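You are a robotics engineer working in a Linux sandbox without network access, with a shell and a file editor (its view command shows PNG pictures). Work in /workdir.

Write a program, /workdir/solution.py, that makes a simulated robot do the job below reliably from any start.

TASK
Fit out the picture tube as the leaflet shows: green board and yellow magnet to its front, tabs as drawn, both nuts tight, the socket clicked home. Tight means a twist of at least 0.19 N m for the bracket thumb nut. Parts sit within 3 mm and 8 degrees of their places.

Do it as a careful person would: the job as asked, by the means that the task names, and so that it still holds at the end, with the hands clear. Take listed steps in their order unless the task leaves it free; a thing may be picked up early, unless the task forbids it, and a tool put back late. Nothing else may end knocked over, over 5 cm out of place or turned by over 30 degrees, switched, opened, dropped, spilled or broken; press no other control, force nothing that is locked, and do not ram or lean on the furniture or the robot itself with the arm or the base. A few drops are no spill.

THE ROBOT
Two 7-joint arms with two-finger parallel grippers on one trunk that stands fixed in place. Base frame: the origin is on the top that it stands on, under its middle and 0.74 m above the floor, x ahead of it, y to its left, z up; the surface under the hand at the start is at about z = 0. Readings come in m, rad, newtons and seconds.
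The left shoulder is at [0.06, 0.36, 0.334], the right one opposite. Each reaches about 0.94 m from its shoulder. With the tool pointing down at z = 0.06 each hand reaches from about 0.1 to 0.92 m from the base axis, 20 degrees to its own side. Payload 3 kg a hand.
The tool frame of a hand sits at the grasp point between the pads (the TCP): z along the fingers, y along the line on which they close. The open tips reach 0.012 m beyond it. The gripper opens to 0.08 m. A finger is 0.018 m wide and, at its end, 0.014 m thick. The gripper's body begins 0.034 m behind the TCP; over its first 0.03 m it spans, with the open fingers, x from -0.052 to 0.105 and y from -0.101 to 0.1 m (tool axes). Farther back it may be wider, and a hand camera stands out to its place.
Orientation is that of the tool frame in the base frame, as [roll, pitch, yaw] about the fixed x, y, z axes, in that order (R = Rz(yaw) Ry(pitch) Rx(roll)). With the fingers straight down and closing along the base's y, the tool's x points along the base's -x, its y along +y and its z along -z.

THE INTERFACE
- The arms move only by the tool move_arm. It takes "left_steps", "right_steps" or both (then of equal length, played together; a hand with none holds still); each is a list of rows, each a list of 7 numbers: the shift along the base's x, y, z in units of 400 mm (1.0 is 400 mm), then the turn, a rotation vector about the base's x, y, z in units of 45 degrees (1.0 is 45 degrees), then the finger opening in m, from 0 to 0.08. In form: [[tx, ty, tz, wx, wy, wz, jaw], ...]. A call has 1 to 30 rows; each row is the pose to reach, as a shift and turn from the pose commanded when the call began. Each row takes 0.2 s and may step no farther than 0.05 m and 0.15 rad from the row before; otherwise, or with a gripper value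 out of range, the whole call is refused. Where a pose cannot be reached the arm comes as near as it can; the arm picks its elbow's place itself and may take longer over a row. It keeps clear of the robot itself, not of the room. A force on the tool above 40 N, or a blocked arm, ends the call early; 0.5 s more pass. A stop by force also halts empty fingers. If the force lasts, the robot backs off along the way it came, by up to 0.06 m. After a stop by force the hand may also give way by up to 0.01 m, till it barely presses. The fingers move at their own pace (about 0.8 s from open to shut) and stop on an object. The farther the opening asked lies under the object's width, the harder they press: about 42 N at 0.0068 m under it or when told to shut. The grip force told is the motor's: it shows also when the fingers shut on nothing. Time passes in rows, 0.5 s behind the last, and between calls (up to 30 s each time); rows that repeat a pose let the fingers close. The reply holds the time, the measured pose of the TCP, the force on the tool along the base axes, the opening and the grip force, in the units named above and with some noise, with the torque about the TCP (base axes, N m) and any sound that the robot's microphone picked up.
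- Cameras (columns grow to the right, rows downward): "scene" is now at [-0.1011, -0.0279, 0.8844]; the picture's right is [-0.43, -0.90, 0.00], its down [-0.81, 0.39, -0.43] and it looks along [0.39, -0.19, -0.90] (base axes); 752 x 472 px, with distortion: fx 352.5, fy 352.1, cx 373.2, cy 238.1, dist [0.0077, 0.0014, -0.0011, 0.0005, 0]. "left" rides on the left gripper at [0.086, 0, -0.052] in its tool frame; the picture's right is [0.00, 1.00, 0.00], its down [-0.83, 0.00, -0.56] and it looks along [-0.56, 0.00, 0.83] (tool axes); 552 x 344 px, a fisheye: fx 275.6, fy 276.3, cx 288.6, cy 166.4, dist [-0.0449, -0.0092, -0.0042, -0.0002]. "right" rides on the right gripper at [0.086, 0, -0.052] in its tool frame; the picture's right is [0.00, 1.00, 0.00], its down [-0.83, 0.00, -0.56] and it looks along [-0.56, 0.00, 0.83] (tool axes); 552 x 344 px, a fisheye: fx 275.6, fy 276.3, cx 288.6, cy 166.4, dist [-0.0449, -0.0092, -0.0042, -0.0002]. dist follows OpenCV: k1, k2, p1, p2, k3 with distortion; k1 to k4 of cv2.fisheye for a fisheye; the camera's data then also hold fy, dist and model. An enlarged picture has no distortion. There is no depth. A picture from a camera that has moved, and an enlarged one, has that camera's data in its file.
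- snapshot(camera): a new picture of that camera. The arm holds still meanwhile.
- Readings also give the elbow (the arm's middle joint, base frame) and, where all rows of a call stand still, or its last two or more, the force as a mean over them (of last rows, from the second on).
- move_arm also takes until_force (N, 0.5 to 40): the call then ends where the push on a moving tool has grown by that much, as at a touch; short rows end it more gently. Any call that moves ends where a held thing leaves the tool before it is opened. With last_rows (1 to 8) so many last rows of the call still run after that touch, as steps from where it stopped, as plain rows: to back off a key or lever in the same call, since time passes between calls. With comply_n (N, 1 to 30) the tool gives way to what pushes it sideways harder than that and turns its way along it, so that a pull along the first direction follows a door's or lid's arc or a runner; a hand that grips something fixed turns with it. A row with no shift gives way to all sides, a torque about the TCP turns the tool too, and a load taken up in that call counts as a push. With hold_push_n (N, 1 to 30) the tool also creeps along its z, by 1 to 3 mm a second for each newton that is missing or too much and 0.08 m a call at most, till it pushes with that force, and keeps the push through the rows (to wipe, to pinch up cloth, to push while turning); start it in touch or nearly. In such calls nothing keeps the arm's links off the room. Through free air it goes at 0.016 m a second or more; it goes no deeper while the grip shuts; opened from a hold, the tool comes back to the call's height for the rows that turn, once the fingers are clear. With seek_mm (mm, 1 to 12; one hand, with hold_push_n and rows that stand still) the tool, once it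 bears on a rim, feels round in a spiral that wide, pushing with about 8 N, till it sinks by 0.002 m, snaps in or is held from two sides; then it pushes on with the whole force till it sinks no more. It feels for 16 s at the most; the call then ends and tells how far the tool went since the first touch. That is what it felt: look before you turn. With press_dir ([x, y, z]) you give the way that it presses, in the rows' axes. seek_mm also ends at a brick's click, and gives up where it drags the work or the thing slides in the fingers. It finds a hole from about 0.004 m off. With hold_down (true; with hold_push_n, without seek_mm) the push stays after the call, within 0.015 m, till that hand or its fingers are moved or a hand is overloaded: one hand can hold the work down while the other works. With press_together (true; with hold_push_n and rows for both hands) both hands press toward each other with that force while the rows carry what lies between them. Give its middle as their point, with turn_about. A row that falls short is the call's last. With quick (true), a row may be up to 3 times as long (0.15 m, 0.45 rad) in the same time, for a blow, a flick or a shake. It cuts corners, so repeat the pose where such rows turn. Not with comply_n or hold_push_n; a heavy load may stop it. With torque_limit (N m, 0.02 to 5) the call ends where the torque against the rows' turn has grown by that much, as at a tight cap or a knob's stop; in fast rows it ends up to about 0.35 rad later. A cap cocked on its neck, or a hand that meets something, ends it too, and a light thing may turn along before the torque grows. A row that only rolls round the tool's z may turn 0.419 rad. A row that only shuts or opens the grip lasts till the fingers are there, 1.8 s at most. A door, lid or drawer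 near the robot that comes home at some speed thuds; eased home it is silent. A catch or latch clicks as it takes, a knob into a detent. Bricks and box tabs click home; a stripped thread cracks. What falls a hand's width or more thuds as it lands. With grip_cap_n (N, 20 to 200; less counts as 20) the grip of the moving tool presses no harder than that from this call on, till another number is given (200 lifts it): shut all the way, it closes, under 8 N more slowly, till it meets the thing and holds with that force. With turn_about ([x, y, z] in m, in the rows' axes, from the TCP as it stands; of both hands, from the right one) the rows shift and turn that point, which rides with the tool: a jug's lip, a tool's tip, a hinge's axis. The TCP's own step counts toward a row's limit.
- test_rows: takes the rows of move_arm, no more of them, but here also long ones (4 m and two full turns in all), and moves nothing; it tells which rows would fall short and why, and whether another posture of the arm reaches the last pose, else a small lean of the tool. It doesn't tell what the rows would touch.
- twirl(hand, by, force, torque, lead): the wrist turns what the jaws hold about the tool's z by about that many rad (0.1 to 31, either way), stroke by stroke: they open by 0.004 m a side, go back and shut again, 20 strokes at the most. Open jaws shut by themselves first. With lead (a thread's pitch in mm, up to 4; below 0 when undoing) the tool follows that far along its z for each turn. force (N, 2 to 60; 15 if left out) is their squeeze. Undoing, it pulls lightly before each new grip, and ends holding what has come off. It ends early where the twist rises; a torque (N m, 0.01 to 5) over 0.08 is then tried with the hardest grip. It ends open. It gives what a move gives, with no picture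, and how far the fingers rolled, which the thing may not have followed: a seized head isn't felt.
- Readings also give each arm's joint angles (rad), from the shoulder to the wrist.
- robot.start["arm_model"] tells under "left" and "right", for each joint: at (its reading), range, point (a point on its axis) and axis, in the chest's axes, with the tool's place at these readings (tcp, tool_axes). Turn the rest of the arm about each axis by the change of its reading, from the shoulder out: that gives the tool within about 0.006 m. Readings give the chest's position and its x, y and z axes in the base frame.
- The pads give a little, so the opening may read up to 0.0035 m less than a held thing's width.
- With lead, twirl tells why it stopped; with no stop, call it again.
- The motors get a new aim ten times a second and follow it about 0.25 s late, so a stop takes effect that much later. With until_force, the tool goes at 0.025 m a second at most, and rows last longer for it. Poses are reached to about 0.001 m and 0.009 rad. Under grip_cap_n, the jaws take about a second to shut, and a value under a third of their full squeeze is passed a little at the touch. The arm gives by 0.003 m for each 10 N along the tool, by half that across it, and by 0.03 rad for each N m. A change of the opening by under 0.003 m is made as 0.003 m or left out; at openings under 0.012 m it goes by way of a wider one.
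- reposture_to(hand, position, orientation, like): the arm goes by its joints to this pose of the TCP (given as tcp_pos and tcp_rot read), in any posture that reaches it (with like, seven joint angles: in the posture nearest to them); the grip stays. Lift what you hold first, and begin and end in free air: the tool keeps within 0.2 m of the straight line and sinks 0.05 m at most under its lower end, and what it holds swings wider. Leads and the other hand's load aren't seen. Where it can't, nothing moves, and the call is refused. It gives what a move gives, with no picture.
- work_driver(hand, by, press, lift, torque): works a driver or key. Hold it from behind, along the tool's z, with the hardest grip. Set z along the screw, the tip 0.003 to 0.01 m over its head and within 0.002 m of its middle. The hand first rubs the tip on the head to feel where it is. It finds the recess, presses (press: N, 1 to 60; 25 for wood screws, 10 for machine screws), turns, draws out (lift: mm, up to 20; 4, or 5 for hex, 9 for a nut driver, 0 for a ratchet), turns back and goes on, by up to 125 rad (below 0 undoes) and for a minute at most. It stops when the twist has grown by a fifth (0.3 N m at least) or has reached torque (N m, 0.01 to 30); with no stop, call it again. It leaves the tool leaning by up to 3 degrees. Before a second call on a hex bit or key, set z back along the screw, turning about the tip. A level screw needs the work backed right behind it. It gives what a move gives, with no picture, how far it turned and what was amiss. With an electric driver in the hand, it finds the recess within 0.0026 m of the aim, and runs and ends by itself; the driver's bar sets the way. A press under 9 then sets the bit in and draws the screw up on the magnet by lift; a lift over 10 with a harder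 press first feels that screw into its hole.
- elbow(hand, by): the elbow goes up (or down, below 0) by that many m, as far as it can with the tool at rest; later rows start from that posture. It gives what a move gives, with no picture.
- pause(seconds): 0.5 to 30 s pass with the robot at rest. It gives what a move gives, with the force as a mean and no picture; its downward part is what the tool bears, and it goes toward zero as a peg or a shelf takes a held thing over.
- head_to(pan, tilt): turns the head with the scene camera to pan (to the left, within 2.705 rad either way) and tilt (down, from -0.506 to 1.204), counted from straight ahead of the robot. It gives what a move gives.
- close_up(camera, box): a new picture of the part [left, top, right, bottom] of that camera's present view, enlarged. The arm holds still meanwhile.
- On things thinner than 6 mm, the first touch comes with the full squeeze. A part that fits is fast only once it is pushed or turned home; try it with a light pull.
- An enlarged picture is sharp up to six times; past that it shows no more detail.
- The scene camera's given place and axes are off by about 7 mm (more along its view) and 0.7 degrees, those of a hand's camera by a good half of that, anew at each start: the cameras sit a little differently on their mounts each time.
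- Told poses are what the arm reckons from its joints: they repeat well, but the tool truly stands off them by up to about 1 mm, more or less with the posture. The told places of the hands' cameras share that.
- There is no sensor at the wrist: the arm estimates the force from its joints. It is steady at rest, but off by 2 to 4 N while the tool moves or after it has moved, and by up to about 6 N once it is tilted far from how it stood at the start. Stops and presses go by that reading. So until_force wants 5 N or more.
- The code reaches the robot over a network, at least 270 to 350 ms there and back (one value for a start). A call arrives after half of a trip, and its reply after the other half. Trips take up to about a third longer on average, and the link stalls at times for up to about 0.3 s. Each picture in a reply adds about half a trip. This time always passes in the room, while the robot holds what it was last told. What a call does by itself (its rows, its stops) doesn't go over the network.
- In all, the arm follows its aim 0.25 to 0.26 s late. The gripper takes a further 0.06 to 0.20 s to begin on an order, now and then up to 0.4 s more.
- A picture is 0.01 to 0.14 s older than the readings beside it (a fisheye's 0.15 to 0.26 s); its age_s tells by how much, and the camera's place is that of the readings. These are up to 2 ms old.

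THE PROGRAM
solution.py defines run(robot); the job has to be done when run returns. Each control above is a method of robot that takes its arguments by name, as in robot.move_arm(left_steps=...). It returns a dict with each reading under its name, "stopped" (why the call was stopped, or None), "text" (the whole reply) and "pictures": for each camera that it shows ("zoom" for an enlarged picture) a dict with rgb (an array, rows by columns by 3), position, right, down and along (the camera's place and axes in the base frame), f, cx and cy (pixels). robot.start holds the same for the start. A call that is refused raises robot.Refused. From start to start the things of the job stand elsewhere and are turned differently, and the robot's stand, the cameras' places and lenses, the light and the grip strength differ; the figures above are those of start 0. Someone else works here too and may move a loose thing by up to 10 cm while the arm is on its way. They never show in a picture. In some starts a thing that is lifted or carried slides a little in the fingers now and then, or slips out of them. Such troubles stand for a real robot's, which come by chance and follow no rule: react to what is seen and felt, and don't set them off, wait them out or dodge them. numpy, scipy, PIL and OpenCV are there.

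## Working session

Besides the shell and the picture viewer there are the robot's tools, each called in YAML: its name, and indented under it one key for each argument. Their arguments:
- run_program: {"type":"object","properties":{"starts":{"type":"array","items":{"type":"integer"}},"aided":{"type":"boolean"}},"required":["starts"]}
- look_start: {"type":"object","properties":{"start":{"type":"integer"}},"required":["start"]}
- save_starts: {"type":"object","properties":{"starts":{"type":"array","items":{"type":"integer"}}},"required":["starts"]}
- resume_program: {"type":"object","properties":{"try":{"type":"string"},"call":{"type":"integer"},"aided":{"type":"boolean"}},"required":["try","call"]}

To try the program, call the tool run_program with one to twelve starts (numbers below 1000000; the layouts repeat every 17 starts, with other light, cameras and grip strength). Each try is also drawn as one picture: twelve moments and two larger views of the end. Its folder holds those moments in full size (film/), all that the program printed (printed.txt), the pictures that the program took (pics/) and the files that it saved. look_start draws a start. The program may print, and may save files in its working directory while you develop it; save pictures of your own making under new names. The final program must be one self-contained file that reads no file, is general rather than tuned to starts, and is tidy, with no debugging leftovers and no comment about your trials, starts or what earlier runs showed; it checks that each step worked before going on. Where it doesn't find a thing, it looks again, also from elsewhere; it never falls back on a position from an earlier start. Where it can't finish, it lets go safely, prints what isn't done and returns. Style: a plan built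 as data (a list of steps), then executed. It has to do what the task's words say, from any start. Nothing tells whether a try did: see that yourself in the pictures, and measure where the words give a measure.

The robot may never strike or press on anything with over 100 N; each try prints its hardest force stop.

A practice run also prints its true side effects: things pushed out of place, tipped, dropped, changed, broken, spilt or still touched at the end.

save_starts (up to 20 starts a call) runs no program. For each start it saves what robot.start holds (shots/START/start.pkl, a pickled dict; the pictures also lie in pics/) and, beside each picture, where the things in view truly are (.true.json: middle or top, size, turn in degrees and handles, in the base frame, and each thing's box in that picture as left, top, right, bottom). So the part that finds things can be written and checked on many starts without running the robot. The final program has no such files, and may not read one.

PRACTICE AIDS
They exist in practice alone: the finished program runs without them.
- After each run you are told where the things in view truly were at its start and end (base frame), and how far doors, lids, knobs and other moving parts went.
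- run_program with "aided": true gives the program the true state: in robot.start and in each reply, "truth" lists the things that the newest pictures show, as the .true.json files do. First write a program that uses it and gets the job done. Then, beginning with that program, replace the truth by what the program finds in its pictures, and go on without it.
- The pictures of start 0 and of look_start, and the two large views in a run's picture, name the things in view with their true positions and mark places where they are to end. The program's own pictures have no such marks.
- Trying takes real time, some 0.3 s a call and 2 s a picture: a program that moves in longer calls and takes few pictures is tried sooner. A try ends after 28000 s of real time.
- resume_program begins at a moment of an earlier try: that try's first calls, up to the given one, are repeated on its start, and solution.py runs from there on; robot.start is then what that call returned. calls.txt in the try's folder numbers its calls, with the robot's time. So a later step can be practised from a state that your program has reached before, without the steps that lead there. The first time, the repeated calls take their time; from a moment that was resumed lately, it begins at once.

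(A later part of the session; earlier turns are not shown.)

```bash
cd /workdir; cat src/f_scene.py src/g_plan.py src/h_eye.py
```

```text
# ---------------------------------------------------------------- reading the scene

def bench_chroma(views):
    """The chroma of the green bench, from the greener pixels of the pictures."""
    pixels = np.concatenate([chroma_of(cv2.blur(v.rgb, (3, 3)))[::3, ::3].reshape(-1, 2) for v in views])
    return np.median(pixels[pixels[:, 0] < np.percentile(pixels[:, 0], 30)], 0) + (.015, 0)


def find_tube(views, bench):
    """The tube's pose from pictures of the bench, by its stand and the red spot on its front, or None."""
    found = []
    for view in views:
        for T in search_edges(view, STAND, view.aim(), .2, 1.5 * MM, np.arange(0, 180, 2) * DEG, keep=3):
            if within(view.chroma(apply(T, STAND_FACE)) - bench, BEIGE).mean() > 0.5:
                found.append(fit_edges([view], STAND, T, (.003, .003, .004, 0, 0, .03), .002))
    T, share = max(found, key=lambda f: f[1], default=(None, 0))
    if share < 0.45:
        return None
    ways = [level(T[:3, 3] * (1, 1, 0), azimuth_of(side * T[:3, 0])) for side in (1, -1)]
    red = [sum(within(v.chroma(apply(T, ANODE)) - bench, SCARLET).mean() for v in views) for T in ways]
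    return ways[int(np.argmax(red))] if abs(red[0] - red[1]) > 0.2 else None


def turn_to_nose(views, bench, part, T):
    """T turned to where the colour of the part's nose shows, and how plainly it does."""
    n, turns = part.nose, np.arange(0, 360, 2) * DEG
    patch = box_points((part.radius + 2 * MM, n.reach - MM), (MM - n.half, n.half - MM), (n.top, n.top), 2 * MM)
    points = np.array([apply(T @ level((0, 0, 0), turn), patch) for turn in turns])
    tints = [np.clip((v.chroma(points) - bench) @ n.tint, 0, .6).mean(1) for v in views
             if v.inside(v.project(points)).mean() > 0.8]
    if not tints:
        return T, 0
    tint = ndimage.gaussian_filter1d(np.mean(tints, 0), 2, mode="wrap")
    return T @ level((0, 0, 0), turns[tint.argmax()]), tint.max() - np.median(tint)


def sightings(view, bench, part, centre, reach, keep=4):
    """Where a picture shows the part, level and within `reach` of `centre`: [(share of its edges, pose)]."""
    step = np.clip(0.9 / view.scale(centre + UP * part.height), 0.3 * MM, 1.2 * MM)
    turns = {BRACKET: np.arange(0, 180, 1.5), SOCKET: np.arange(0, 45, 5)}.get(part, np.zeros(1)) * DEG
    found = []
    for T in search_edges(view, np.vstack(part.rims), centre, reach, step * (1 + (part is BRACKET)), turns, keep):
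        if within(view.chroma(apply(T, circle(part.face, part.height)[:, 0])) - bench, part.colour).mean() < 0.5:
            continue
        T, plain = turn_to_nose([view], bench, part, T) if part.nose else (T, 1)
        if plain > 0.08:
            slack = (.002, .002, .001, 0, 0, .05 if part.symmetry else 0)
            found.append(fit_edges([view], part.edges(), T, slack, 1.2 * MM)[::-1])
    return sorted(found, key=lambda f: -f[0])


def find_parts(views, bench, part):
    """Where pictures of the bench show a part: [(score, pose)], the best first."""
    seen = sorted([s for v in views for z in part.lies_at for s in sightings(v, bench, part, v.aim(z), .27, keep=10)],
                  key=lambda s: -s[0])
    found = []
    while seen:
        T = seen[0][1]
        same = [np.linalg.norm(other[:2, 3] - T[:2, 3]) < .01 for _, other in seen]
        shares, seen = [s[0] for s, alike in zip(seen, same) if alike], [s for s, alike in zip(seen, same) if not alike]
        T[2, 3] = min(part.lies_at, key=lambda z: abs(z - T[2, 3]))
        if part.nose:
            T = turn_to_nose(views, bench, part, T)[0]
        found.append((shares[0] + 0.25 * sum(shares[1:2]), T))
    return sorted(found, key=lambda f: -f[0])


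class Relief:
    """Whatever stands on the bench: the room that no line of sight to bare bench has passed through."""
    STEP, LOW, HIGH = .005, np.array([0, -1.1, 0]), np.array([.76, .5, .38])
    CEILING = .28                   # nothing on the bench is higher
    SLENDER = 1.45                  # nor higher than that many times its width

    def __init__(self, views, bench):
        xs, ys, self.zs = (np.arange(a, b, self.STEP) for a, b in zip(self.LOW, self.HIGH))
        self.floor = np.stack(np.meshgrid(xs, ys, [0], indexing="ij"), -1)[:, :, 0]
        self.centre, self.radius, self.top = (self.LOW + self.HIGH)[:2] / 2, 1, self.CEILING + .02
        bare = [(v, self.bare(v, bench)) for v in views]
        taken = ~self.clear(bare, self.floor)
        full = np.zeros(taken.shape + (int(self.CEILING / self.STEP),), bool)
        full[taken] = ~self.clear(bare, self.floor[taken][:, None] + UP * self.zs[:full.shape[2], None])
        labels, _ = ndimage.label(full)
        heights = (np.isin(labels, labels[taken, 0]) * np.arange(1, full.shape[2] + 1)).max(-1) * self.STEP
        patches, n = ndimage.label(taken)
        width = 2 * self.STEP * ndimage.maximum(ndimage.distance_transform_edt(taken), patches, np.arange(n + 1))
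        self.heights, self.field = np.minimum(heights, self.SLENDER * width[patches]), None

    @staticmethod
    def bare(view, bench):
        """The pixels that show bare bench."""
        rgb = cv2.blur(view.rgb, (3, 3))
        green = np.uint8(within(chroma_of(rgb) - bench, BENCH) & (rgb[..., 1] > 20))
        green = cv2.morphologyEx(green, cv2.MORPH_OPEN, np.ones((5, 5)))
        _, labels, stats, _ = cv2.connectedComponentsWithStats(green, connectivity=4)
        return green * (stats[:, cv2.CC_STAT_AREA] > 600)[labels]

    @staticmethod
    def clear(bare, points):
        seen = np.zeros(points.shape[:-1], bool)
        for view, mask in bare:
            pixels = view.project(points[~seen])
            inside = view.inside(pixels)
            inside[inside] = mask[tuple(np.rint(pixels[inside]).astype(int).T[::-1])]
            seen[~seen] = inside
        return seen

    def leave_out(self, obstacles, margin):
        """Forget what is known better as these obstacles."""
        for o in obstacles:
            self.heights[o.distance(self.floor - UP) < margin] = 0
        self.field = None

    def distance(self, p):
        if self.field is None:
            heights = ndimage.grey_opening(self.heights, 2)
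            heights = np.maximum(heights, ndimage.maximum_filter(heights, 3) * (heights > 0))
            free = self.zs >= heights[..., None]
            self.field = np.float32((ndimage.distance_transform_edt(free) - 0.5) * self.STEP)
            self.field -= np.float32(np.clip((self.zs - .08) * 0.1, 0, .012))
        index = (p - self.LOW) / self.STEP
        gap = ndimage.map_coordinates(self.field, np.moveaxis(index, -1, 0), order=1, mode="nearest")
        return np.hypot(np.maximum(gap, 0), np.maximum(self.LOW[0] - .015 - p[..., 0], 0)) + np.minimum(gap, 0)

# ---------------------------------------------------------------- choosing grips

CARRY = .180                        # height of a held part's underside while it is moved over the tube
EASY = 0.12                         # the score of a move that leaves the arm all the room it needs


@dataclass(frozen=True)
class Seat:
    """Where a part belongs, in the tube's frame."""
    part: Part
    height: float
    turn: float = 0.0
    post: int = 0                   # on the neck (0), or on the post to the left (1) or right (-1) of the tube's x
    gates: tuple = (.168,)          # heights of the underside just before it has to pass over something

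    def pose(self, tube):
        return tube @ level((0, self.post * POST_SPAN, self.height), self.turn)


@dataclass(frozen=True)
class Grip:
    """How the tool stands on a part: the camera's side from the part's x, the lean, and the shift to that side."""
    side: float
    lean: float
    slide: float = 0.0
    floor: float = 0.0              # how high over the bench the part lies
    aside: float = 0.0              # a shift along the closing line: the fingers draw the part in as they shut

    def opening(self, part):
        return 2 * (part.radius + abs(self.aside)) + (.010 if self.aside else .016)

    def pad_drop(self):
        """How far the pads' lowest corner hangs under their middle."""
        return .009 * (np.cos(self.lean) + abs(np.sin(self.lean)))

    def height_on(self, part):
        """Height of the pads' middle over the part's underside, with the whole hand clear of the bench."""
        body = (HAND_BODY - (0, 0, PAD_MIDDLE)) @ tool_pose((0, 0, 0), 0, self.lean)[2, :3]
        return max(part.grip_height, max(self.pad_drop() + .001, .002 - body.min()) - self.floor)

    def tool_on(self, part):
        """The tool's pose in the part's frame."""
        T = tool_pose(heading(self.side) * self.slide + UP * self.height_on(part), self.side, self.lean)
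        return T @ pose((0, self.aside, -PAD_MIDDLE))

    def suits(self, part):
        """Whether the pads get enough of the part, and keep off its nose."""
        overlap = part.height - self.height_on(part) + self.pad_drop()
        return (overlap > min(.0045, 0.7 * part.height) and abs(wrap(self.side, np.pi)) <= part.free
                and self.opening(part) <= .0801)

    def plainness(self):
        """1 for the grip that is surest to hold a part, and less for awkward ones."""
        return 1 - 0.3 * abs(self.lean - 20 * DEG) - 12 * abs(self.aside) - 2 * abs(self.slide)


def at_height(T, z):
    return shifted(T, UP * (z - T[2, 3]))


def lowest(seat, tool):
    """How low the hand can bring a part's underside before the gripper's body nears the tube's pins."""
    if seat.part in (BRACKET, NUT):
        return seat.height
    palm = apply(tool, np.array([0, 0, -PALM]))
    over = palm[2] + (np.hypot(*palm[:2]) - .006) * np.tan(np.arccos(-tool[2, 2]))
    return max(seat.height, PIN_TOP + .004 - over)


def beside(part, goal, tool, tube):
    """The pose of a held part at which the camera sees both it and the tube's pins."""
    T = pose((*tube[:2, 3], CARRY)) @ pose(-goal[:3, 3]) @ goal
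    toward = heading(azimuth_of((goal @ tool)[:3, 1 if part is BRACKET else 0]))
    room = .03 if part is BRACKET else .016
    return shifted(T, -toward * ((part.outline() @ goal[:3, :3].T @ toward).max() + room))


def alike(part, T):
    """The poses in which a part looks as it does at T."""
    n = part.symmetry or 18
    return [T @ level((0, 0, 0), k * 2 * np.pi / n) for k in range(n)]


def turned_like(part, T, other):
    """T, turned to lie as near to the azimuth of `other` as the part's symmetry allows."""
    turn = azimuth_of(other[:3, 0]) - azimuth_of(T[:3, 0])
    return pose(T[:3, 3], UP * (turn - (wrap(turn, 2 * np.pi / part.symmetry) if part.symmetry else 0))) @ pose(-T[:3, 3]) @ T


@dataclass
class Choice:
    """A way to move a part: taken at the pose `start` with `grip`, it is brought to the pose `goal`."""
    score: float = 0.0
    grip: Grip = None
    start: np.ndarray = None
    goal: np.ndarray = None


class Grips:
    """Finds grips in which the arm can both take a part and bring it to its place."""

    def __init__(self, arm):
        self.arm = arm

    def score(self, tools, jaw):
        found = self.arm.course(tools, hand_points(jaw), keep=1)
        return found[0][0] if found else 0

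    def at_bench(self, tool, jaw):
        """How easily the hand comes down to the pose `tool`."""
        return self.score([shifted(tool, UP * HOVER * t) for t in (1, .5, 0)], jaw)

    def take(self, part, T, grip):
        return self.at_bench(T @ grip.tool_on(part), grip.opening(part))

    @staticmethod
    def way_in(seat, goal, tool, tube):
        """The tool's poses from beside the neck down to the seat."""
        heights = np.linspace(CARRY, lowest(seat, tool) + .006, 3)
        return [T @ tool for T in [beside(seat.part, goal, tool, tube)] + [at_height(goal, z) for z in heights]]

    def for_tube(self, seat, tube, floor):
        """The grips that can fit a part, the best first."""
        part, goal = seat.part, seat.pose(tube)
        if part is BRACKET:
            options = [(T, Grip(0, lean * DEG, slide, floor)) for T in alike(part, goal) for lean in (20, 25, 30, 40)
                       for slide in (-.05, -.06, -.07)]
        else:
            toward, options = azimuth_of(self.arm.kin.shoulder - goal[:3, 3]), []
            for azimuth in toward + np.arange(-90, 91, 15) * DEG:
                T = turned_like(part, goal, level((0, 0, 0), azimuth))
                side = round(wrap(azimuth - azimuth_of(T[:3, 0])), 4)
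                options += [(T, Grip(side, lean * DEG)) for lean in ((25, 35, 45) if part is NUT else (35, 40, 45))]
        fits = [Choice(self.score(self.way_in(seat, T, grip.tool_on(part), tube), 2 * part.radius + .008), grip, goal=T)
                for T, grip in options if grip.suits(part)]
        return sorted([fit for fit in fits if fit.score > 0], key=lambda fit: -fit.score)

    def direct(self, part, T, fits):
        """The best of `fits` in which the part can be taken from T."""
        best, tried = Choice(), set()
        for fit in fits:
            if fit.score > best.score and fit.grip not in tried:
                tried.add(fit.grip)
                for start in alike(part, T):
                    ease = self.take(part, start, fit.grip)
                    score = min(fit.score, ease) + 0.01 * ease
                    if score > best.score:
                        best = replace(fit, score=score, start=start)
        return best

    def any_takes(self, part, T):
        """The best few of all grips in which the part can be taken from T."""
        slides = (-.07, -.06, 0, .06, .07) if part is BRACKET else (0,)
        grips = [Grip(side * DEG, lean * DEG, slide, T[2, 3], aside * MM) for side in range(0, 360, 10)
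                 for lean in (-30, -20, -10, 0, 10, 20, 35, 45, 50, 55) for slide in slides
                 for aside in (0, -6, 6, -12, 12, -20, 20, -27, 27)]
        takes = []
        for grip in sorted([grip for grip in grips if grip.suits(part)], key=lambda grip: -grip.plainness()):
            if sum(take.score > EASY * grip.plainness() for take in takes) >= 6:
                break
            takes.append(Choice(min(EASY, self.take(part, T, grip)) * grip.plainness(), grip, T))
        return sorted([take for take in takes if take.score > 0], key=lambda take: -take.score)[:8]

    def by_way_of(self, part, T, fits, places):
        """The best way to move a part to one of `places` from which it can be fitted."""
        takes, best = self.any_takes(part, T), Choice()
        for laid in places:
            if not takes or best.score > 0.9 * min(takes[0].score, fits[0].score):
                break
            if nearest(self.arm.space.room, apply(laid, part.outline())[None] + UP * .006)[0] < .005:
                continue
            onward = None
            for take in [take for take in takes if take.score > best.score]:
                score = min(take.score, self.take(part, laid, replace(take.grip, aside=0)))
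                if score > best.score:
                    onward = onward or self.direct(part, laid, fits[:6])
                    if min(score, onward.score) > best.score:
                        best = replace(take, score=min(score, onward.score), goal=laid)
        return best

# ---------------------------------------------------------------- the hand's camera

class Eye:
    """The right hand's camera."""

    def __init__(self, arm):
        self.arm, self.mount = arm, np.eye(4)
        self.lens = View(arm.robot.start["pictures"]["right"])
        self.on_tool = np.linalg.inv(arm.T) @ self.lens.told

    def whole(self):
        return View(self.arm.robot.snapshot(camera="right")["pictures"]["right"], self.mount)

    def cut(self, box):
        reply = self.arm.robot.close_up(camera="right", box=[float(side) for side in box])
        return View(reply["pictures"]["zoom"], self.mount)

    def zoom(self, points, margin):
        """An enlarged picture of some points, with a margin round them."""
        self.lens.T = self.arm.T @ self.on_tool @ self.mount
        pixels, size = self.lens.project(points), np.array(self.lens.rgb.shape[1::-1])
        half = np.clip(np.ptp(pixels, axis=0).max() / 2 + margin * self.lens.scale(points.mean(0)), 40, size[1] / 2 - 1)
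        middle = np.clip((pixels.min(0) + pixels.max(0)) / 2, half + .5, size - half - .5)
        return self.cut([*middle - half, *middle + half])

    def tool_to_see(self, point, azimuth, lean, distance):
        """The tool's pose at which the camera looks at a point from a distance."""
        T = tool_pose((0, 0, 0), azimuth, lean)
        return shifted(T, point - apply(T @ self.on_tool, UP * distance))
```

```bash
cd /workdir; sed -n 1,260p src/i_job.py
```

```text
# ---------------------------------------------------------------- the job

WALL = Block((1.24, -.3), 0, (.5, 1.5), 1.5)
LEDGE = Block((0, 0), 0, (.073, .029), .106, .08)           # juts out from the robot's stand
UNSEEN = Block((.64, -.3), 0, (.5, 1.5), Relief.CEILING)    # where things may stand, before the bench is known
LEFT_REST = np.array([.40, .38, .40])
SURVEY_HEIGHT = .35
LOOKOUTS = [(.30, -.70, 180, 38), (.36, -.58, 180, 15), (.30, -.45, 180, 38), (.36, -.33, 180, 15),
            (.30, -.20, 180, 38), (.36, -.08, 180, 15), (.30, .05, 180, 38)]        # x, y, the camera's side, lean
OVERLOOKS = [(.56, -.10, 0, 0), (.56, -.35, 0, 0), (.56, -.60, 0, 0), (.22, -.94, 180, 30)]     # to see behind things
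TILE = (158, 0, 418, 260)                                   # the part of the picture that the fingers leave free
SEEN, SURE = 0.47, 0.55                                     # the share of edges that tells a part: close, from afar
KIT = .48                                                   # the tube's own parts lie within this distance of it
STROKE, TURNING_HEIGHT, TURNING_JAW = 1.56, .135, .034
SNUG, TIGHT = 0.25, 0.31                                    # N m as read: the task's 0.19, and the wrist's own drag
BEAR_DOWN = 14                                              # N
GIVE = 0.1 * MM                                             # how far the hand yields for each newton sideways


class Job:
    """What is known of the bench, and the things that the robot can do on it."""

    def __init__(self, robot):
        self.robot, self.arm = robot, Arm(robot)
        self.eye, self.grips = Eye(self.arm), Grips(self.arm)
        self.bench = self.tube = self.relief = None
        self.tiles, self.wholes, self.rounds = [], [], 0    # the last pictures of the bench
        self.things, self.rests, self.strangers = None, [], []
        self.fitted = []                                    # the seats that have their part
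        self.held = self.tool = None                        # the part in the hand, and the tool's pose in its frame

    # ------------------------------------------------------------ getting to know the bench

    def clear_left_hand(self):
        """Lift both hands over everything on the bench, and take the left one out of the way."""
        start = np.array(self.robot.start["left_tcp_pos"])
        way = [start, np.maximum(start, (-1, -1, LEFT_REST[2])), LEFT_REST]
        rows = [p for a, b in zip(way, way[1:]) for p in np.linspace(a, b, int(np.linalg.norm(b - a) / .045) + 2)[1:]]
        reply = self.robot.move_arm(left_steps=[[*map(float, (p - start) / 0.4), 0, 0, 0, 0.08] for p in rows])
        if np.linalg.norm(reply["left_tcp_pos"] - LEFT_REST) > .05:
            raise Failed("the left hand didn't get there")
        if self.arm.T[2, 3] < SURVEY_HEIGHT - .02:
            self.arm.glide(at_height(self.arm.T, SURVEY_HEIGHT))

    def furnish(self, without=None):
        """Tell the arm what stands in the room."""
        room = [WALL, LEDGE, UNSEEN]
        if self.relief:
            room = [WALL, LEDGE, self.relief, *self.rests, *tube_obstacles(self.tube)]
            room += [o for s in self.fitted if s is not without for o in s.part.obstacles(s.pose(self.tube))]
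            room += [o for t in self.things or [] if t is not without for o in t.part.obstacles(t.T)]
        self.arm.space.room = room

    def look_round(self):
        """Take pictures of the whole bench from above, each time from somewhat other places."""
        aside, turn = [(0, 0), (.05, 12), (-.05, -12)][self.rounds % 3]
        self.rounds, self.tiles, self.wholes = self.rounds + 1, [], []
        self.furnish()
        if self.arm.jaw < .08:
            self.arm.set_jaw(.08)
        for k, (x, y, side, lean) in enumerate(LOOKOUTS + OVERLOOKS):
            try:
                self.arm.reach([tool_pose((x, y + aside, SURVEY_HEIGHT), (side + turn) * DEG, lean * DEG)])
            except NoWay:
                continue
            self.wholes.append(self.eye.whole())
            if k < len(LOOKOUTS):
                self.tiles.append(self.eye.cut(TILE))
        if not self.tiles:
            raise NoWay("the arm can't look at the bench")
        self.bench = bench_chroma(self.tiles)

    def map_bench(self):
        """Work out what stands on the bench, besides the robot, the tube and its parts."""
        self.relief = Relief(self.wholes + self.tiles, self.bench)
        foot = self.arm.kin.shoulder[:2]
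        self.relief.leave_out([Pillar(foot - (x, 0), .095, 0) for x in (.005, .04, .08)] + [Pillar((0, 0), .05, 0)], .012)
        self.relief.leave_out([*tube_obstacles(self.tube), *self.rests], .015)
        self.relief.leave_out([o for t in self.things or [] for o in t.part.obstacles(t.T)], .015)
        self.furnish()

    def locate_tube(self):
        self.look_round()
        self.tube = find_tube(self.tiles, self.bench)
        if self.tube is None:
            raise Failed("the tube wasn't seen")
        self.map_bench()

    def calibrate(self):
        """Find how the camera sits on the hand, from pictures of the tube from three sides."""
        cap, views = apply(self.tube, UP * CAP_TOP), []
        toward = azimuth_of(self.arm.kin.shoulder - cap) + self.arm.space.random.uniform(-5, 5) * DEG
        self.eye.mount = np.eye(4)
        for side, lean, distance in [(-60, 35, .15), (0, 45, .12), (60, 35, .15)]:
            self.arm.reach([self.eye.tool_to_see(cap, toward + side * DEG, lean * DEG, distance)])
            views.append(self.eye.zoom(np.vstack([apply(self.tube, STAND[:, 0]), cap]), .02))
        slack = (.01, .01, 0, 0, 0, .05) + 3 * (.004,) + 3 * (.006,)
        T, _ = fit_edges(views, STAND, self.tube, slack, .008)
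        pins = [find_pins(view, T, .005) for view in views]
        if any(p is None for p in pins):
            raise Failed("the tube's pins weren't seen")
        marks = [(UP * PIN_TOP, view.project(p)) for view, p in zip(views, pins)]
        for view in views:
            view.T = view.told
        T, share = fit_edges(views, STAND, T, slack, .008, marks)
        if share < 0.4:
            raise Failed("the pictures of the tube don't agree")
        self.tube, self.eye.mount = T, np.linalg.inv(views[0].told) @ views[0].T
        for view in self.tiles + self.wholes:
            view.T = view.told @ self.eye.mount

    def take_stock(self):
        """Find the parts that are still to be fitted, in the last pictures of the bench or else in new ones."""
        if not self.tiles:
            self.look_round()
            T = find_tube(self.tiles, self.bench)
            if T is not None and not np.allclose(T[:2, [0, 3]], self.tube[:2, [0, 3]], atol=(.04, .005)):
                self.tube = T
        wanted = [seat.part for seat in SEATS if seat not in self.fitted]
        taken, self.things = tube_obstacles(self.tube)[:1], []
        found = [(score, part, T) for part in dict.fromkeys(wanted) for score, T in find_parts(self.tiles, self.bench, part)]
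        for score, part, T in sorted(found, key=lambda f: -f[0]):
            place = T[:3, 3] * (1, 1, 0)
            others = taken + [o for p, o in self.strangers if p is part]
            if (part in wanted and score > SURE and np.linalg.norm(place - self.tube[:3, 3]) < KIT
                    and nearest(others, place[None, None])[0] > 0):
                wanted.remove(part)
                self.things.append(Thing(part, T))
                taken += part.obstacles(T)
                if T[2, 3] > 0 and not self.rests:
                    self.rests = [Block(place, azimuth_of(T[:3, 0]), REST_HALF, REST_TOP)]
        self.map_bench()
        self.tiles = []
        return wanted

    def locate_parts(self):
        missing = self.take_stock()
        if missing and self.rounds < 3:
            raise Failed("not seen: " + ", ".join(part.name for part in missing))

    # ------------------------------------------------------------ measuring

    def gauge_tube(self):
        """Measure the tube anew from where the hand is: its turn by the stand, its place by the pins."""
        view = self.eye.zoom(apply(self.tube, STAND[:, 0]), .015)
        T, share = fit_edges([view], STAND, self.tube, (.004, .004, .001, 0, 0, .03), .005)
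        T = T if share > 0.15 else self.tube
        pins = find_pins(self.eye.zoom(apply(T, CAP[:, 0] + UP * CAP_TOP), .012), T, .008)
        if pins is None:
            self.things = None
            raise Failed("the tube's pins weren't seen")
        self.tube = level(pins * (1, 1, 0), azimuth_of(T[:3, 0]))

    def visit_tube(self):
        """Go over the tube and measure it anew."""
        if self.things is None:
            self.take_stock()
        self.furnish()
        for _ in self.viewpoints(apply(self.tube, UP * CAP_TOP), .15):
            return self.gauge_tube()
        raise NoWay("the arm can't look at the tube")

    def gauge_hold(self):
        """Measure how the part sits in the hand."""
        part, T = self.held, self.arm.T @ np.linalg.inv(self.tool)
        view, edges = self.eye.zoom(apply(T, part.outline()), .012), part.edges()
        turn = .08 if part.symmetry else 0
        firm, loose = (.002, .002, .001, .005, .005, turn), (.002, .002, .004, .1, .1, turn)
        best, share = fit_edges([view], edges, T, loose if part is BRACKET else firm, 2 * MM)
        starts = [T, best]
        if share < 0.6:
            across = self.arm.T[:3, 1]
            for drop in (0, .004, .008):
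                starts += [turned_like(part, S, T) for _, S in sightings(view, self.bench, part, T[:3, 3] - UP * drop, .012, 2)]
            starts += [pose(self.arm.T[:3, 3], across * tilt * DEG) @ pose(-self.arm.T[:3, 3]) @ T for tilt in (-20, -10, 10, 20)]
        other, more = max([fit_edges([view], edges, S, loose, 2 * MM) for S in starts], key=lambda fit: fit[1])
        if more > share + 0.17:
            best, share = other, more
        if share < 0.4:
            raise Failed(f"the {part.name} doesn't sit in the hand as it should")
        self.tool = np.linalg.inv(best) @ self.arm.T

    def holds(self):
        return abs(self.arm.width - 2 * self.held.radius) < .005 and self.arm.squeeze > 1.5

    def check_hold(self):
        if not self.holds():
            raise Failed(f"the {self.held.name} isn't in the hand")

    # ------------------------------------------------------------ moving parts

    def viewpoints(self, point, distance):
        """Take the camera to one side of a point after another, as far as the arm gets there."""
        toward = azimuth_of(self.arm.kin.shoulder - point)
        for side in (0, 50, -50, 100, -100):
            try:
                self.arm.reach([self.eye.tool_to_see(point, toward + side * DEG, 35 * DEG, distance)])
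            except NoWay:
                continue
            yield

    def look_at(self, thing):
        """A part's pose, from a close look at where it was: from here, and if need be from elsewhere."""
        part, share, T = thing.part, 0, None
        for _ in chain([None], islice(self.viewpoints(thing.T[:3, 3], .22), 2)):
            view = self.eye.zoom(apply(thing.T, part.outline()), .016)
            share, T = max([(share, T)] + sightings(view, self.bench, part, thing.T[:3, 3], .014), key=lambda s: s[0])
            if share > SEEN:
                return T
        self.things = None
        if share > 0.25:
            self.strangers.append((part, Pillar(T[:3, 3], .004, 1)))
        raise Failed(f"the {part.name} isn't where it was")

    def pick(self, thing, choice):
        """Look at a part from close by, take it and lift it."""
        arm, part, tool = self.arm, thing.part, choice.grip.tool_on(thing.part)
        hover = [shifted(choice.start @ tool, UP * HOVER * t) for t in (1, .5)]
        self.furnish()
        arm.set_jaw(choice.grip.opening(part))
        arm.reach(hover)
        T = self.look_at(thing)
        if not np.allclose(arm.T, hover[0], atol=.03):
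            arm.reach(hover)
        thing.T = T = turned_like(part, at_height(T, thing.T[2, 3]), choice.start)
        self.furnish(without=thing)
        if np.linalg.norm(turn_between(T, choice.start)) > 15 * DEG or not self.grips.take(part, T, choice.grip):
            raise Failed(f"the {part.name} lies otherwise than it seemed")
        arm.glide(shifted(T @ tool, UP * (part.height + .012)))
        arm.lower(T @ tool, until_force=10)
        if arm.T[2, 3] - (T @ tool)[2, 3] > .003:
            self.things = None
            raise Bumped(f"the hand met something beside the {part.name}")
        arm.shut(part.squeeze)
        centred = shifted(T, arm.T[:3, 1] * (arm.T[:3, 1] @ (arm.T - T)[:3, 3]))
        self.held, self.tool = part, np.linalg.inv(centred) @ arm.T
        self.things = [t for t in self.things if t is not thing]
        self.check_hold()
        arm.load = apply(np.linalg.inv(self.tool), part.outline())
        arm.nudge(UP * HOVER)
        self.check_hold()

    def release(self):
        self.arm.set_jaw(self.held.opening())
        self.held = self.arm.load = None

    def free_spots(self, count=3):
        """Places on the bench with much room round them, where the arm works easily."""
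        grid = plane(np.array([.3, -.3, 0]), .4, .02).reshape(-1, 3)
        radius = np.linalg.norm(grid[:, :2] - self.arm.kin.shoulder[:2], axis=1)
        grid = grid[(radius > .28) & (radius < .5) & (grid[:, 0] > .15)]
        room = nearest(self.arm.space.room, grid[:, None], within=.12) - 0.1 * np.linalg.norm(grid - self.tube[:3, 3], axis=1)
        spots = []
        for spot in grid[np.argsort(-room)]:
            if len(spots) < count and all(np.linalg.norm(spot - other) > .08 for other in spots):
                spots.append(spot)
        return spots

    def places_for(self, thing):
```

```bash
cd /workdir; sed -n 261,460p src/i_job.py; cat src/y_plan.py; cat dev/trace.py dev/log.py dev/lg.sh dev/mkres.py
```

```text
        """Poses to which a part may be moved: the bracket stays on its rest, where it has one."""
        if thing.T[2, 3] > 0:
            rest = level((*self.rests[0].centre, REST_TOP), azimuth_of(thing.T[:3, 0]))
            return [rest @ level((along, 0, 0), turn * DEG) for turn in (0, 15, -15, 30, -30, 45, -45)
                    for along in (0, -.02, .02)]
        return [level(spot, turn * DEG) for spot in [thing.T[:3, 3], *self.free_spots()] for turn in range(0, 360, 30)]

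    def lay_down(self, T=None):
        """Set the held part on the bench: at T, or else wherever there is room."""
        arm, part = self.arm, self.held
        self.furnish()
        if T is None:
            places = [level(spot, turn * DEG) for spot in self.free_spots() for turn in range(0, 360, 30)]
            T = max(places, key=lambda T: self.grips.at_bench(T @ self.tool, part.opening()))
        arm.reach([shifted(T @ self.tool, UP * HOVER * t) for t in (1, .5)])
        self.check_hold()
        arm.nudge(-UP * HOVER / 2)
        arm.lower(shifted(T @ self.tool, -UP * MM), until_force=8)
        self.release()
        arm.nudge(UP * HOVER)
        if self.things is not None:
            self.things.append(Thing(part, T))

    def ways(self, seat, thing):
        """The best way to fit a part as it lies and, where that is hard, the best way to move it first."""
        self.furnish(without=thing)
        fits = self.grips.for_tube(seat, self.tube, thing.T[2, 3])
        direct = self.grips.direct(thing.part, thing.T, fits)
        if not fits or direct.score > min(.05, 0.5 * fits[0].score):
            return direct, Choice()
        return direct, self.grips.by_way_of(thing.part, thing.T, fits, self.places_for(thing))

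    def fetch(self, seat):
        """Take a part in a grip that can fit it, if need be after moving it to a better place; gives its goal."""
        part = seat.part
        if not any(t.part is part for t in self.things or []):
            self.take_stock()
        for moves in range(3):
            ways = [(*self.ways(seat, thing), thing) for thing in self.things if thing.part is part]
            if not ways:
                raise Failed(f"the {part.name} wasn't seen")
            direct, detour, thing = max(ways, key=lambda way: max(way[0].score, 0.3 * way[1].score))
            if direct.score > (0 if moves else 0.6 * detour.score):
                self.pick(thing, direct)
                return direct.goal
            if not detour.score:
                break
            self.pick(thing, detour)
            self.lay_down(detour.goal)
        raise NoWay(f"the arm can't take the {part.name}")

    # ------------------------------------------------------------ fitting

    def underside(self):
        return (self.arm.T @ np.linalg.inv(self.tool))[2, 3]

    def thread(self, seat, goal, miss):
        """Measure the held part against the tube and lower it to its seat; tells whether it got there."""
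        arm, part = self.arm, self.held
        self.gauge_hold()
        self.gauge_tube()
        goal = shifted(turned_like(part, seat.pose(self.tube), goal), miss[0] * heading(azimuth_of(arm.T[:3, 0])) + miss[1] * arm.T[:3, 1])
        self.furnish()
        if not self.grips.score(self.grips.way_in(seat, goal, self.tool, self.tube), 2 * part.radius + .008):
            raise NoWay(f"the {part.name} can't be fitted as it sits in the hand")
        low = THREAD_START if part is NUT else lowest(seat, self.tool)
        arm.glide(at_height(goal, CARRY + .002) @ self.tool)
        for height in (*seat.gates, low - (0 if low > seat.height and part is not NUT else .004)):
            arm.lower(at_height(goal, height) @ self.tool, until_force=8)
            self.check_hold()
            if arm.stopped:
                break
        return self.underside() < low + .003

    def click_home(self):
        """Press the socket till it clicks, and try it with a light pull."""
        for push in (12, 20, 28):
            self.arm.lower(shifted(self.arm.T, -UP * .016), step=MM, until_force=push)
            self.arm.glide(shifted(self.arm.T, UP * .009), step=MM, until_force=7)
            if self.arm.stopped and self.underside() < SEATS[-1].height + .003:
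                return self.arm.lower(shifted(self.arm.T, -UP * .008), step=MM, until_force=8)
        raise Failed("the socket didn't click home")

    def fit(self, seat):
        """Fetch a part, put it on the tube, and see that it sits as it should."""
        arm, part = self.arm, seat.part
        if seat not in self.fitted:
            goal = self.fetch(seat)
            self.furnish()
            arm.reach(self.grips.way_in(seat, goal, self.tool, self.tube))
            for miss in [(0, 0), (0, 0), (.7, 0), (-.7, 0), (0, .7), (0, -.7)]:
                self.check_hold()
                if self.thread(seat, goal, np.array(miss) * MM):
                    break
                arm.nudge(UP * (CARRY + .002 - self.underside()))
                arm.glide(beside(part, goal, self.tool, self.tube) @ self.tool)
            else:
                raise Failed(f"the {part.name} doesn't go on")
            if part is SOCKET:
                self.click_home()
            rise = CARRY + .01 - self.underside()
            self.release()
            self.fitted.append(seat)
            arm.nudge(UP * rise)
        self.inspect(seat)

    def sight(self, seat, heights):
        """Where a picture shows a part on the tube, at about one of `heights`: its pose, or None."""
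        part, T = seat.part, seat.pose(self.tube)
        view = self.eye.zoom(apply(at_height(T, heights[0]), part.outline()), .012)
        slack = (.001, .001, .003, 0, 0, .1 if part.symmetry else 0)
        T, share = max([fit_edges([view], part.edges(), at_height(T, z), slack, 2 * MM) for z in heights],
                       key=lambda fit: fit[1])
        return T if share > 0.35 else None

    def inspect(self, seat):
        """See that a part sits where it belongs."""
        goal = at_height(seat.pose(self.tube), THREAD_START if seat.part is NUT else seat.height)
        T = self.sight(seat, [goal[2, 3]])
        log("  inspect", T is not None and ((T - goal)[:3, 3] * 1000, turn_between(goal, T)[2] / DEG))

    def tighten(self, seat):
        """Come to a nut from the side, run it down till it stands a twist of TIGHT, and see that it is down."""
        self.visit_tube()
        arm, centre = self.arm, at_height(seat.pose(self.tube), TURNING_HEIGHT)[:3, 3]
        outward = azimuth_of(centre - self.tube[:3, 3])
        way = [tool_pose(centre + heading(outward) * d, outward) for d in (.05, .025, 0)]
        self.furnish(without=seat)
        arm.set_jaw(NUT.opening())
        arm.reach(way + [tool_pose(centre, outward + t * STROKE) for t in (.25, .5, .25, 0, -.25, -.5)])
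        try:
            arm.glide(way[-1], step=.01, until_force=8)
            nut = self.sight(seat, [THREAD_START, seat.height])
            if arm.stopped or nut is None:
                raise Failed("the nut isn't on its stud")
            arm.glide(tool_pose((*nut[:2, 3], TURNING_HEIGHT), outward + STROKE / 2))
            self.turn_nut(outward + STROKE / 2)
            arm.glide(tool_pose(arm.T[:3, 3], outward))
            nut = self.sight(seat, [seat.height, THREAD_START])
            if nut is None or nut[2, 3] > seat.height + .0015:
                raise Failed("the nut is stiff, but not down")
        finally:
            arm.set_jaw(NUT.opening())
            arm.glide(tool_pose(arm.T[:3, 3], outward))
            arm.glide(way[0], step=.015)

    def turn_nut(self, start):
        """Turn the nut between the open fingers, from the azimuth `start`, till it stands the twist time after time.

        The hand yields to side forces, as the tube stands loose. Once the nut resists, the hand bears down on it too,
        so that the pads carry more twist before they slip.
        """
        arm, still, stops = self.arm, np.zeros(3), 0

        def side_force(jaw):
            arm.play([(still, still, jaw)] * 3)
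            return arm.force * (1, 1, 0)

        def rows(shift, begin, end, jaw):
            return [(shift, -UP * (begin + (end - begin) * t), jaw) for t in (.25, .5, .75, 1, 1)]

        free = side_force(TURNING_JAW)
        for _ in range(30):
            shift = (side_force(0) - free) * GIVE
            if abs(arm.width - 2 * NUT.radius) > .004:
                raise Failed("the nut isn't between the fingers")
            if stops:
                arm.play(rows(shift, 0, 0, 0) + rows(shift, 0, STROKE, 0), torque_limit=TIGHT, hold_push_n=BEAR_DOWN)
            else:
                arm.play(rows(shift, 0, STROKE, 0), torque_limit=SNUG)
            resisted = "torque" in (arm.stopped or "")
            shift = (arm.force * (1, 1, 0) - side_force(TURNING_JAW)) * (0 if stops else GIVE)
            stops = stops + 1 if resisted else 0
            if stops == 4:
                return
            shift[2], back = TURNING_HEIGHT - arm.T[2, 3], wrap(azimuth_of(arm.T[:3, 0]) - start)
            strokes = [(shift, -UP * back, 0), *rows(shift, back, back + STROKE, 0),
                       (shift, -UP * (back + STROKE), TURNING_JAW), *rows(shift, back + STROKE, back, TURNING_JAW)]
            arm.play(rows(shift, 0, back, TURNING_JAW) + (0 if stops else 2) * strokes + strokes[-1:])
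            free = arm.force * (1, 1, 0)
        raise Failed("the nut doesn't come tight")

    # ------------------------------------------------------------ after trouble, and at the end

    def back_off(self):
        """Get the hand empty and clear of everything."""
        arm = self.arm
        if self.held and not self.holds():
            self.release()
            self.things = None
        near_tube = self.tube is not None and np.linalg.norm(arm.T[:2, 3] - self.tube[:2, 3]) < .1
        rise = (CARRY + .035 if near_tube else HOVER + .02) - arm.T[2, 3]
        if rise > 0:
            arm.nudge(UP * rise, until_force=15)
        if self.held:
            self.lay_down()

    def withdraw(self):
        self.furnish()
        self.arm.reach([tool_pose((*self.arm.T[:2, 3], SURVEY_HEIGHT), azimuth_of(self.arm.T[:3, 0]), 30 * DEG)])

# ---------------------------------------------------------------- the plan

TAB = 47.5 * DEG                    # from the tube's front to each centring ring's tab, as the leaflet draws them
NUTS = [Seat(NUT, .113, post=post, gates=(STUD_TOP + .004,)) for post in (1, -1)]
SEATS = [Seat(CUSHION, .068), Seat(YOKE, .076), Seat(BRACKET, .108, 90 * DEG, gates=(.168, STUD_TOP + .004)), *NUTS,
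         Seat(RED, .113, -TAB), Seat(BLUE, .121, TAB), Seat(MAGNET, .129), Seat(TRAP, .143),
         Seat(SOCKET, .164, gates=(PIN_TOP + .003,))]

PLAN = [("take the left hand out of the way", Job.clear_left_hand),
        ("find the tube", Job.locate_tube),
        ("calibrate the hand's camera", Job.calibrate),
        ("find the parts", Job.locate_parts),
        *[(f"fit the {seat.part.name}", Job.fit, seat) for seat in SEATS[:5]],
        *[("tighten a bracket thumb nut", Job.tighten, seat) for seat in NUTS],
        *[(f"fit the {seat.part.name}", Job.fit, seat) for seat in SEATS[5:]],
        ("take the hand clear", Job.withdraw)]
ATTEMPTS = 5


def attempt(job, name, action, *arguments):
    """Do one step; after trouble, get clear and try again. Tells whether it worked."""
    for tried in range(ATTEMPTS):
        try:
            if tried:
                job.back_off()
            action(job, *arguments)
            return True
        except (Failed, job.robot.Refused) as trouble:
            print(f"{name}: {trouble}")
    return False


def run(robot):
    job = Job(robot)
    for k, step in enumerate(PLAN):
        if not attempt(job, *step):
            attempt(job, "let go", Job.back_off)
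            print("Not done: " + "; ".join(name for name, *_ in PLAN[k:]))
            return
    print("The picture tube is fitted out.")

# ---------------------------------------------------------------- development trace
import sys, traceback, functools
META=[]; JOB=[]
def _tr(name,near=None):
    L=JOB[0].robot; c=[t for k,t in L.truth.items() if t['name']==name]
    if near is not None: c.sort(key=lambda t:np.linalg.norm(np.subtract(t['centre'],near)))
    return c[0] if c else None
def _fmt(T): return '(%.1f %.1f %.1f) az %.1f tilt %.1f'%(*(T[:3,3]*1000),azimuth_of(T[:3,0])/DEG,np.arccos(min(1,T[2,2]))/DEG)
def _short(a):
    if isinstance(a,Seat): return a.part.name+str(a.post or '')
    if isinstance(a,Thing): return a.part.name+_fmt(a.T)
    if isinstance(a,Choice): return 'score %.3f side %.0f lean %.0f slide %.3f'%(a.score,a.grip.side/DEG,a.grip.lean/DEG,a.grip.slide)
    if isinstance(a,np.ndarray): return _fmt(a) if a.shape==(4,4) else str(a)
    return str(a)[:60]
def _wrap(name):
    f=getattr(Job,name)
    def g(s,*a,**k):
        log(name,*map(_short,a)); t=time.process_time()
        r=f(s,*a,**k)
        if name in('gauge_tube','calibrate','locate_tube'):
            tr=_tr('picture tube'); log('  -> tube',_fmt(s.tube),'truth',tr and (tr['centre'],tr['yaw']))
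        if name=='gauge_hold':
            T=s.arm.T@np.linalg.inv(s.tool); tr=_tr(s.held.name,T[:3,3]); log('  -> held',_fmt(T),'truth',tr and (tr['centre'],tr['yaw'],tr['tilt']))
        if name=='sight':
            tr=_tr(a[0].part.name,a[0].pose(s.tube)[:3,3]); log('  -> seen',r is not None and _fmt(r),'truth',tr and (tr['centre'],tr['yaw'],tr['tilt']))
        if name=='take_stock':
            for th in s.things:
                tr=_tr(th.part.name,th.T[:3,3]); log('  ->',_short(th),'truth',tr and (tr['centre'],tr['yaw']))
            pickle.dump(dict(things=[(t.part.name,t.T) for t in s.things],rests=[(r.centre,np.arctan2(r.sin,r.cos)) for r in s.rests],heights=s.relief.heights,tube=s.tube,mount=s.eye.mount,truth=s.robot.truth),open('stock%d.pkl'%s.rounds,'wb'))
        if name in('take_stock','fetch','locate_tube'): log('  cpu %.0f s'%(time.process_time()-t))
        return r
    setattr(Job,name,g)
for _n in [n for n,f in vars(Job).items() if callable(f) and n not in('__init__','viewpoints','furnish','underside','check_hold','holds') and not isinstance(f,staticmethod)]: _wrap(_n)
PLAN=[(n,getattr(Job,f.__name__),*a) for n,f,*a in PLAN]
_fit=fit_edges
def fit_edges(*a,**k):
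    r=_fit(*a,**k); who=sys._getframe(1).f_code.co_name
    if who not in('sightings','find_tube'): log('     fit',who,'share %.2f'%r[1],_fmt(r[0]))
    return r
_sight=sightings
def sightings(view,bench,part,centre,reach,keep=4):
    r=_sight(view,bench,part,centre,reach,keep)
    if reach<.1: log('     sightings',part.name,['%.2f %s'%(s,_fmt(T)) for s,T in r[:2]])
    return r
for _n in('whole','cut'):
    def _mk(f):
        def g(s,*a):
            v=f(s,*a); J=JOB[0]; fr=sys._getframe(1)
            while fr.f_code.co_name in('zoom','g','<listcomp>'): fr=fr.f_back
            META.append(dict(n=J.robot.n+1,who=fr.f_code.co_name,T=J.arm.T,tool=J.tool,held=J.held and J.held.name,tube=J.tube,mount=s.mount,bench=J.bench,width=J.arm.width,fitted=len(J.fitted),truth=dict(J.robot.truth)))
            return v
        return g
    setattr(Eye,_n,_mk(getattr(Eye,_n)))
_print=print
def print(*a): log('PRINT',*a); _print(*a)
_init=Job.__init__
def _new(s,robot): JOB.append(s); _init(s,robot)
Job.__init__=_new
_attempt=attempt
def attempt(job,name,*a):
    k=[i for i,s in enumerate(PLAN) if s[0]==name and tuple(s[1:])==a]
    if k and job.relief:
        pickle.dump(dict(things=[(t.part.name,t.T) for t in job.things or []],rests=[(r.centre,np.arctan2(r.sin,r.cos)) for r in job.rests],heights=job.relief.heights.astype(np.float16),tube=job.tube,mount=job.eye.mount,bench=job.bench,fitted=len(job.fitted),jaw=job.arm.jaw,call=job.robot.n,truth=job.robot.truth),open('state_%d.pkl'%k[0],'wb'))
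        log('STEP',k[0],name,'call',job.robot.n)
    return _attempt(job,name,*a)
_run=run
def run(robot):
    try: _run(Logged(robot))
    except Exception: _print(traceback.format_exc()[-900:]); log(traceback.format_exc())
    pickle.dump(META,open('meta.pkl','wb'))

# ---------------------------------------------------------------- development log
import pickle, time
np.set_printoptions(precision=4, suppress=True, linewidth=220)
import builtins
LOG=open('log.txt','w')
def log(*a,**k): builtins.print(*a,file=LOG,flush=True)
class Logged:
    def __init__(s, robot):
        s.r=robot; s.start=robot.start; s.Refused=robot.Refused; s.n=0; s.truth={}; s.tag=''; s.shots=[]; s.learn(robot.start)
    def learn(s,o):
        for t in o.get('truth') or []:
            k=t['name']
            if k=='bracket thumb nut':
                old=[q for q in s.truth if q.startswith(k)]
                near=[q for q in old if np.linalg.norm(np.subtract(s.truth[q]['centre'],t['centre']))<0.02]
                k=near[0] if near else k+str(len(old))
            s.truth[k]=t
    def __getattr__(s,name):
        f=getattr(s.r,name)
        def call(**kw):
            t=time.time()
            try: o=f(**kw)
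            except s.Refused as e:
                log('   REFUSED',name,str(e)[:200],np.round(kw.get('like',[]),2).tolist()); raise
            s.n+=1; s.learn(o)
            extra=[l for l in o['text'].split('\n') if not l.startswith(('left','right_','chest','head','time','right joints allow')) and 'of its own' not in l]
            if name in('snapshot','close_up'): log('   #%d %s %s'%(s.n,name,s.tag),flush=True)
            elif 'right_tcp_pos' in o:
                log('   #%d %s t=%.0f (%.1f) p=%s w=%.4f g=%.0f F=%s Tz=%s'%(s.n,name[:6],o['time_s'],time.time()-t,o['right_tcp_pos'],o['right_width'],o['right_gripper_force'],o['right_contact_force'],o['right_ft_torque'][2]),*(['q=%s'%np.round(o['right_joint angles'],2).tolist()] if name=='reposture_to' else []),(o['stopped'] or '')[:110],*[e[:110] for e in extra if e!=o['stopped'] and 'stops so far' not in e],flush=True)
            return o
        return call
#!/bin/bash
# lg.sh run from-pattern lines
grep -v "repost\|snapshot\|close_up" runs/$1/log.txt | sed 's/ q=\[.*\]//; s/move_a //' | cut -c1-${4:-170} | grep -m1 -A$3 -- "$2"
# mkres.py run step [last step] -> dev/res.py
import sys,pickle,base64,zlib,os,glob
run,k=sys.argv[1],int(sys.argv[2]); last=int(sys.argv[3]) if len(sys.argv)>3 else 99
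f='/workdir/runs/%s/state_%d.pkl'%(run,k)
if os.path.exists(f): S=pickle.load(open(f,'rb'))
else:
    S=pickle.load(open('/workdir/runs/%s/stock1.pkl'%run,'rb')); M=pickle.load(open('/workdir/runs/%s/meta.pkl'%run,'rb')); n=k-4 if k<9 else 5 if k<11 else k-6
    m=[m for m in M if m['fitted']==n][0]; S.update(tube=m['tube'],bench=m['bench'],fitted=n,jaw=.04,call='?')
    done=['rubber cushion ring','deflection yoke','yoke bracket','bracket thumb nut','bracket thumb nut','red centring ring','blue centring ring','focus magnet','ion trap'][:n]
    S['things']=[t for t in S['things'] if t[0] not in done]
S.pop('truth',None); print('call',S['call'])
open('/workdir/dev/res.py','w').write('''
import base64,zlib
_S=pickle.loads(zlib.decompress(base64.b64decode(%r)))
_P={p.name:p for p in (CUSHION,YOKE,BRACKET,NUT,RED,BLUE,MAGNET,TRAP,SOCKET)}
_new2=Job.__init__
def _res(J,robot):
    st=robot.start=dict(robot.start); st['arm_model']=_AM; st['pictures']={'right':robot.snapshot(camera='right')['pictures']['right']}; robot.n=0
    _new2(J,robot); S=_S; J.tube=S['tube']; J.eye.mount=S['mount']; J.bench=S['bench']; J.fitted=SEATS[:S['fitted']]; J.arm.jaw=S['jaw']; J.rounds=1
    J.things=[Thing(_P[k],T) for k,T in S['things']]; J.rests=[Block(c,a,REST_HALF,REST_TOP) for c,a in S['rests']]
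    R=J.relief=Relief.__new__(Relief); R.heights=S['heights'].astype(float); R.field=None
    xs,ys,R.zs=(np.arange(a,b,R.STEP) for a,b in zip(R.LOW,R.HIGH)); R.floor=np.stack(np.meshgrid(xs,ys,[0],indexing='ij'),-1)[:,:,0]
    R.centre,R.radius,R.top=(R.LOW+R.HIGH)[:2]/2,1,R.CEILING+.02
Job.__init__=_res
_AM=%r
_att=attempt
def attempt(job,name,*a):
    k=[i for i,s in enumerate(PLAN) if s[0]==name and tuple(s[1:])==a]
    return True if k and not %d<=k[0]<=%d else _att(job,name,*a)
'''%(base64.b64encode(zlib.compress(pickle.dumps(S))).decode(),pickle.load(open('/workdir/shots/1/start.pkl','rb'))['arm_model'],k,last))
```

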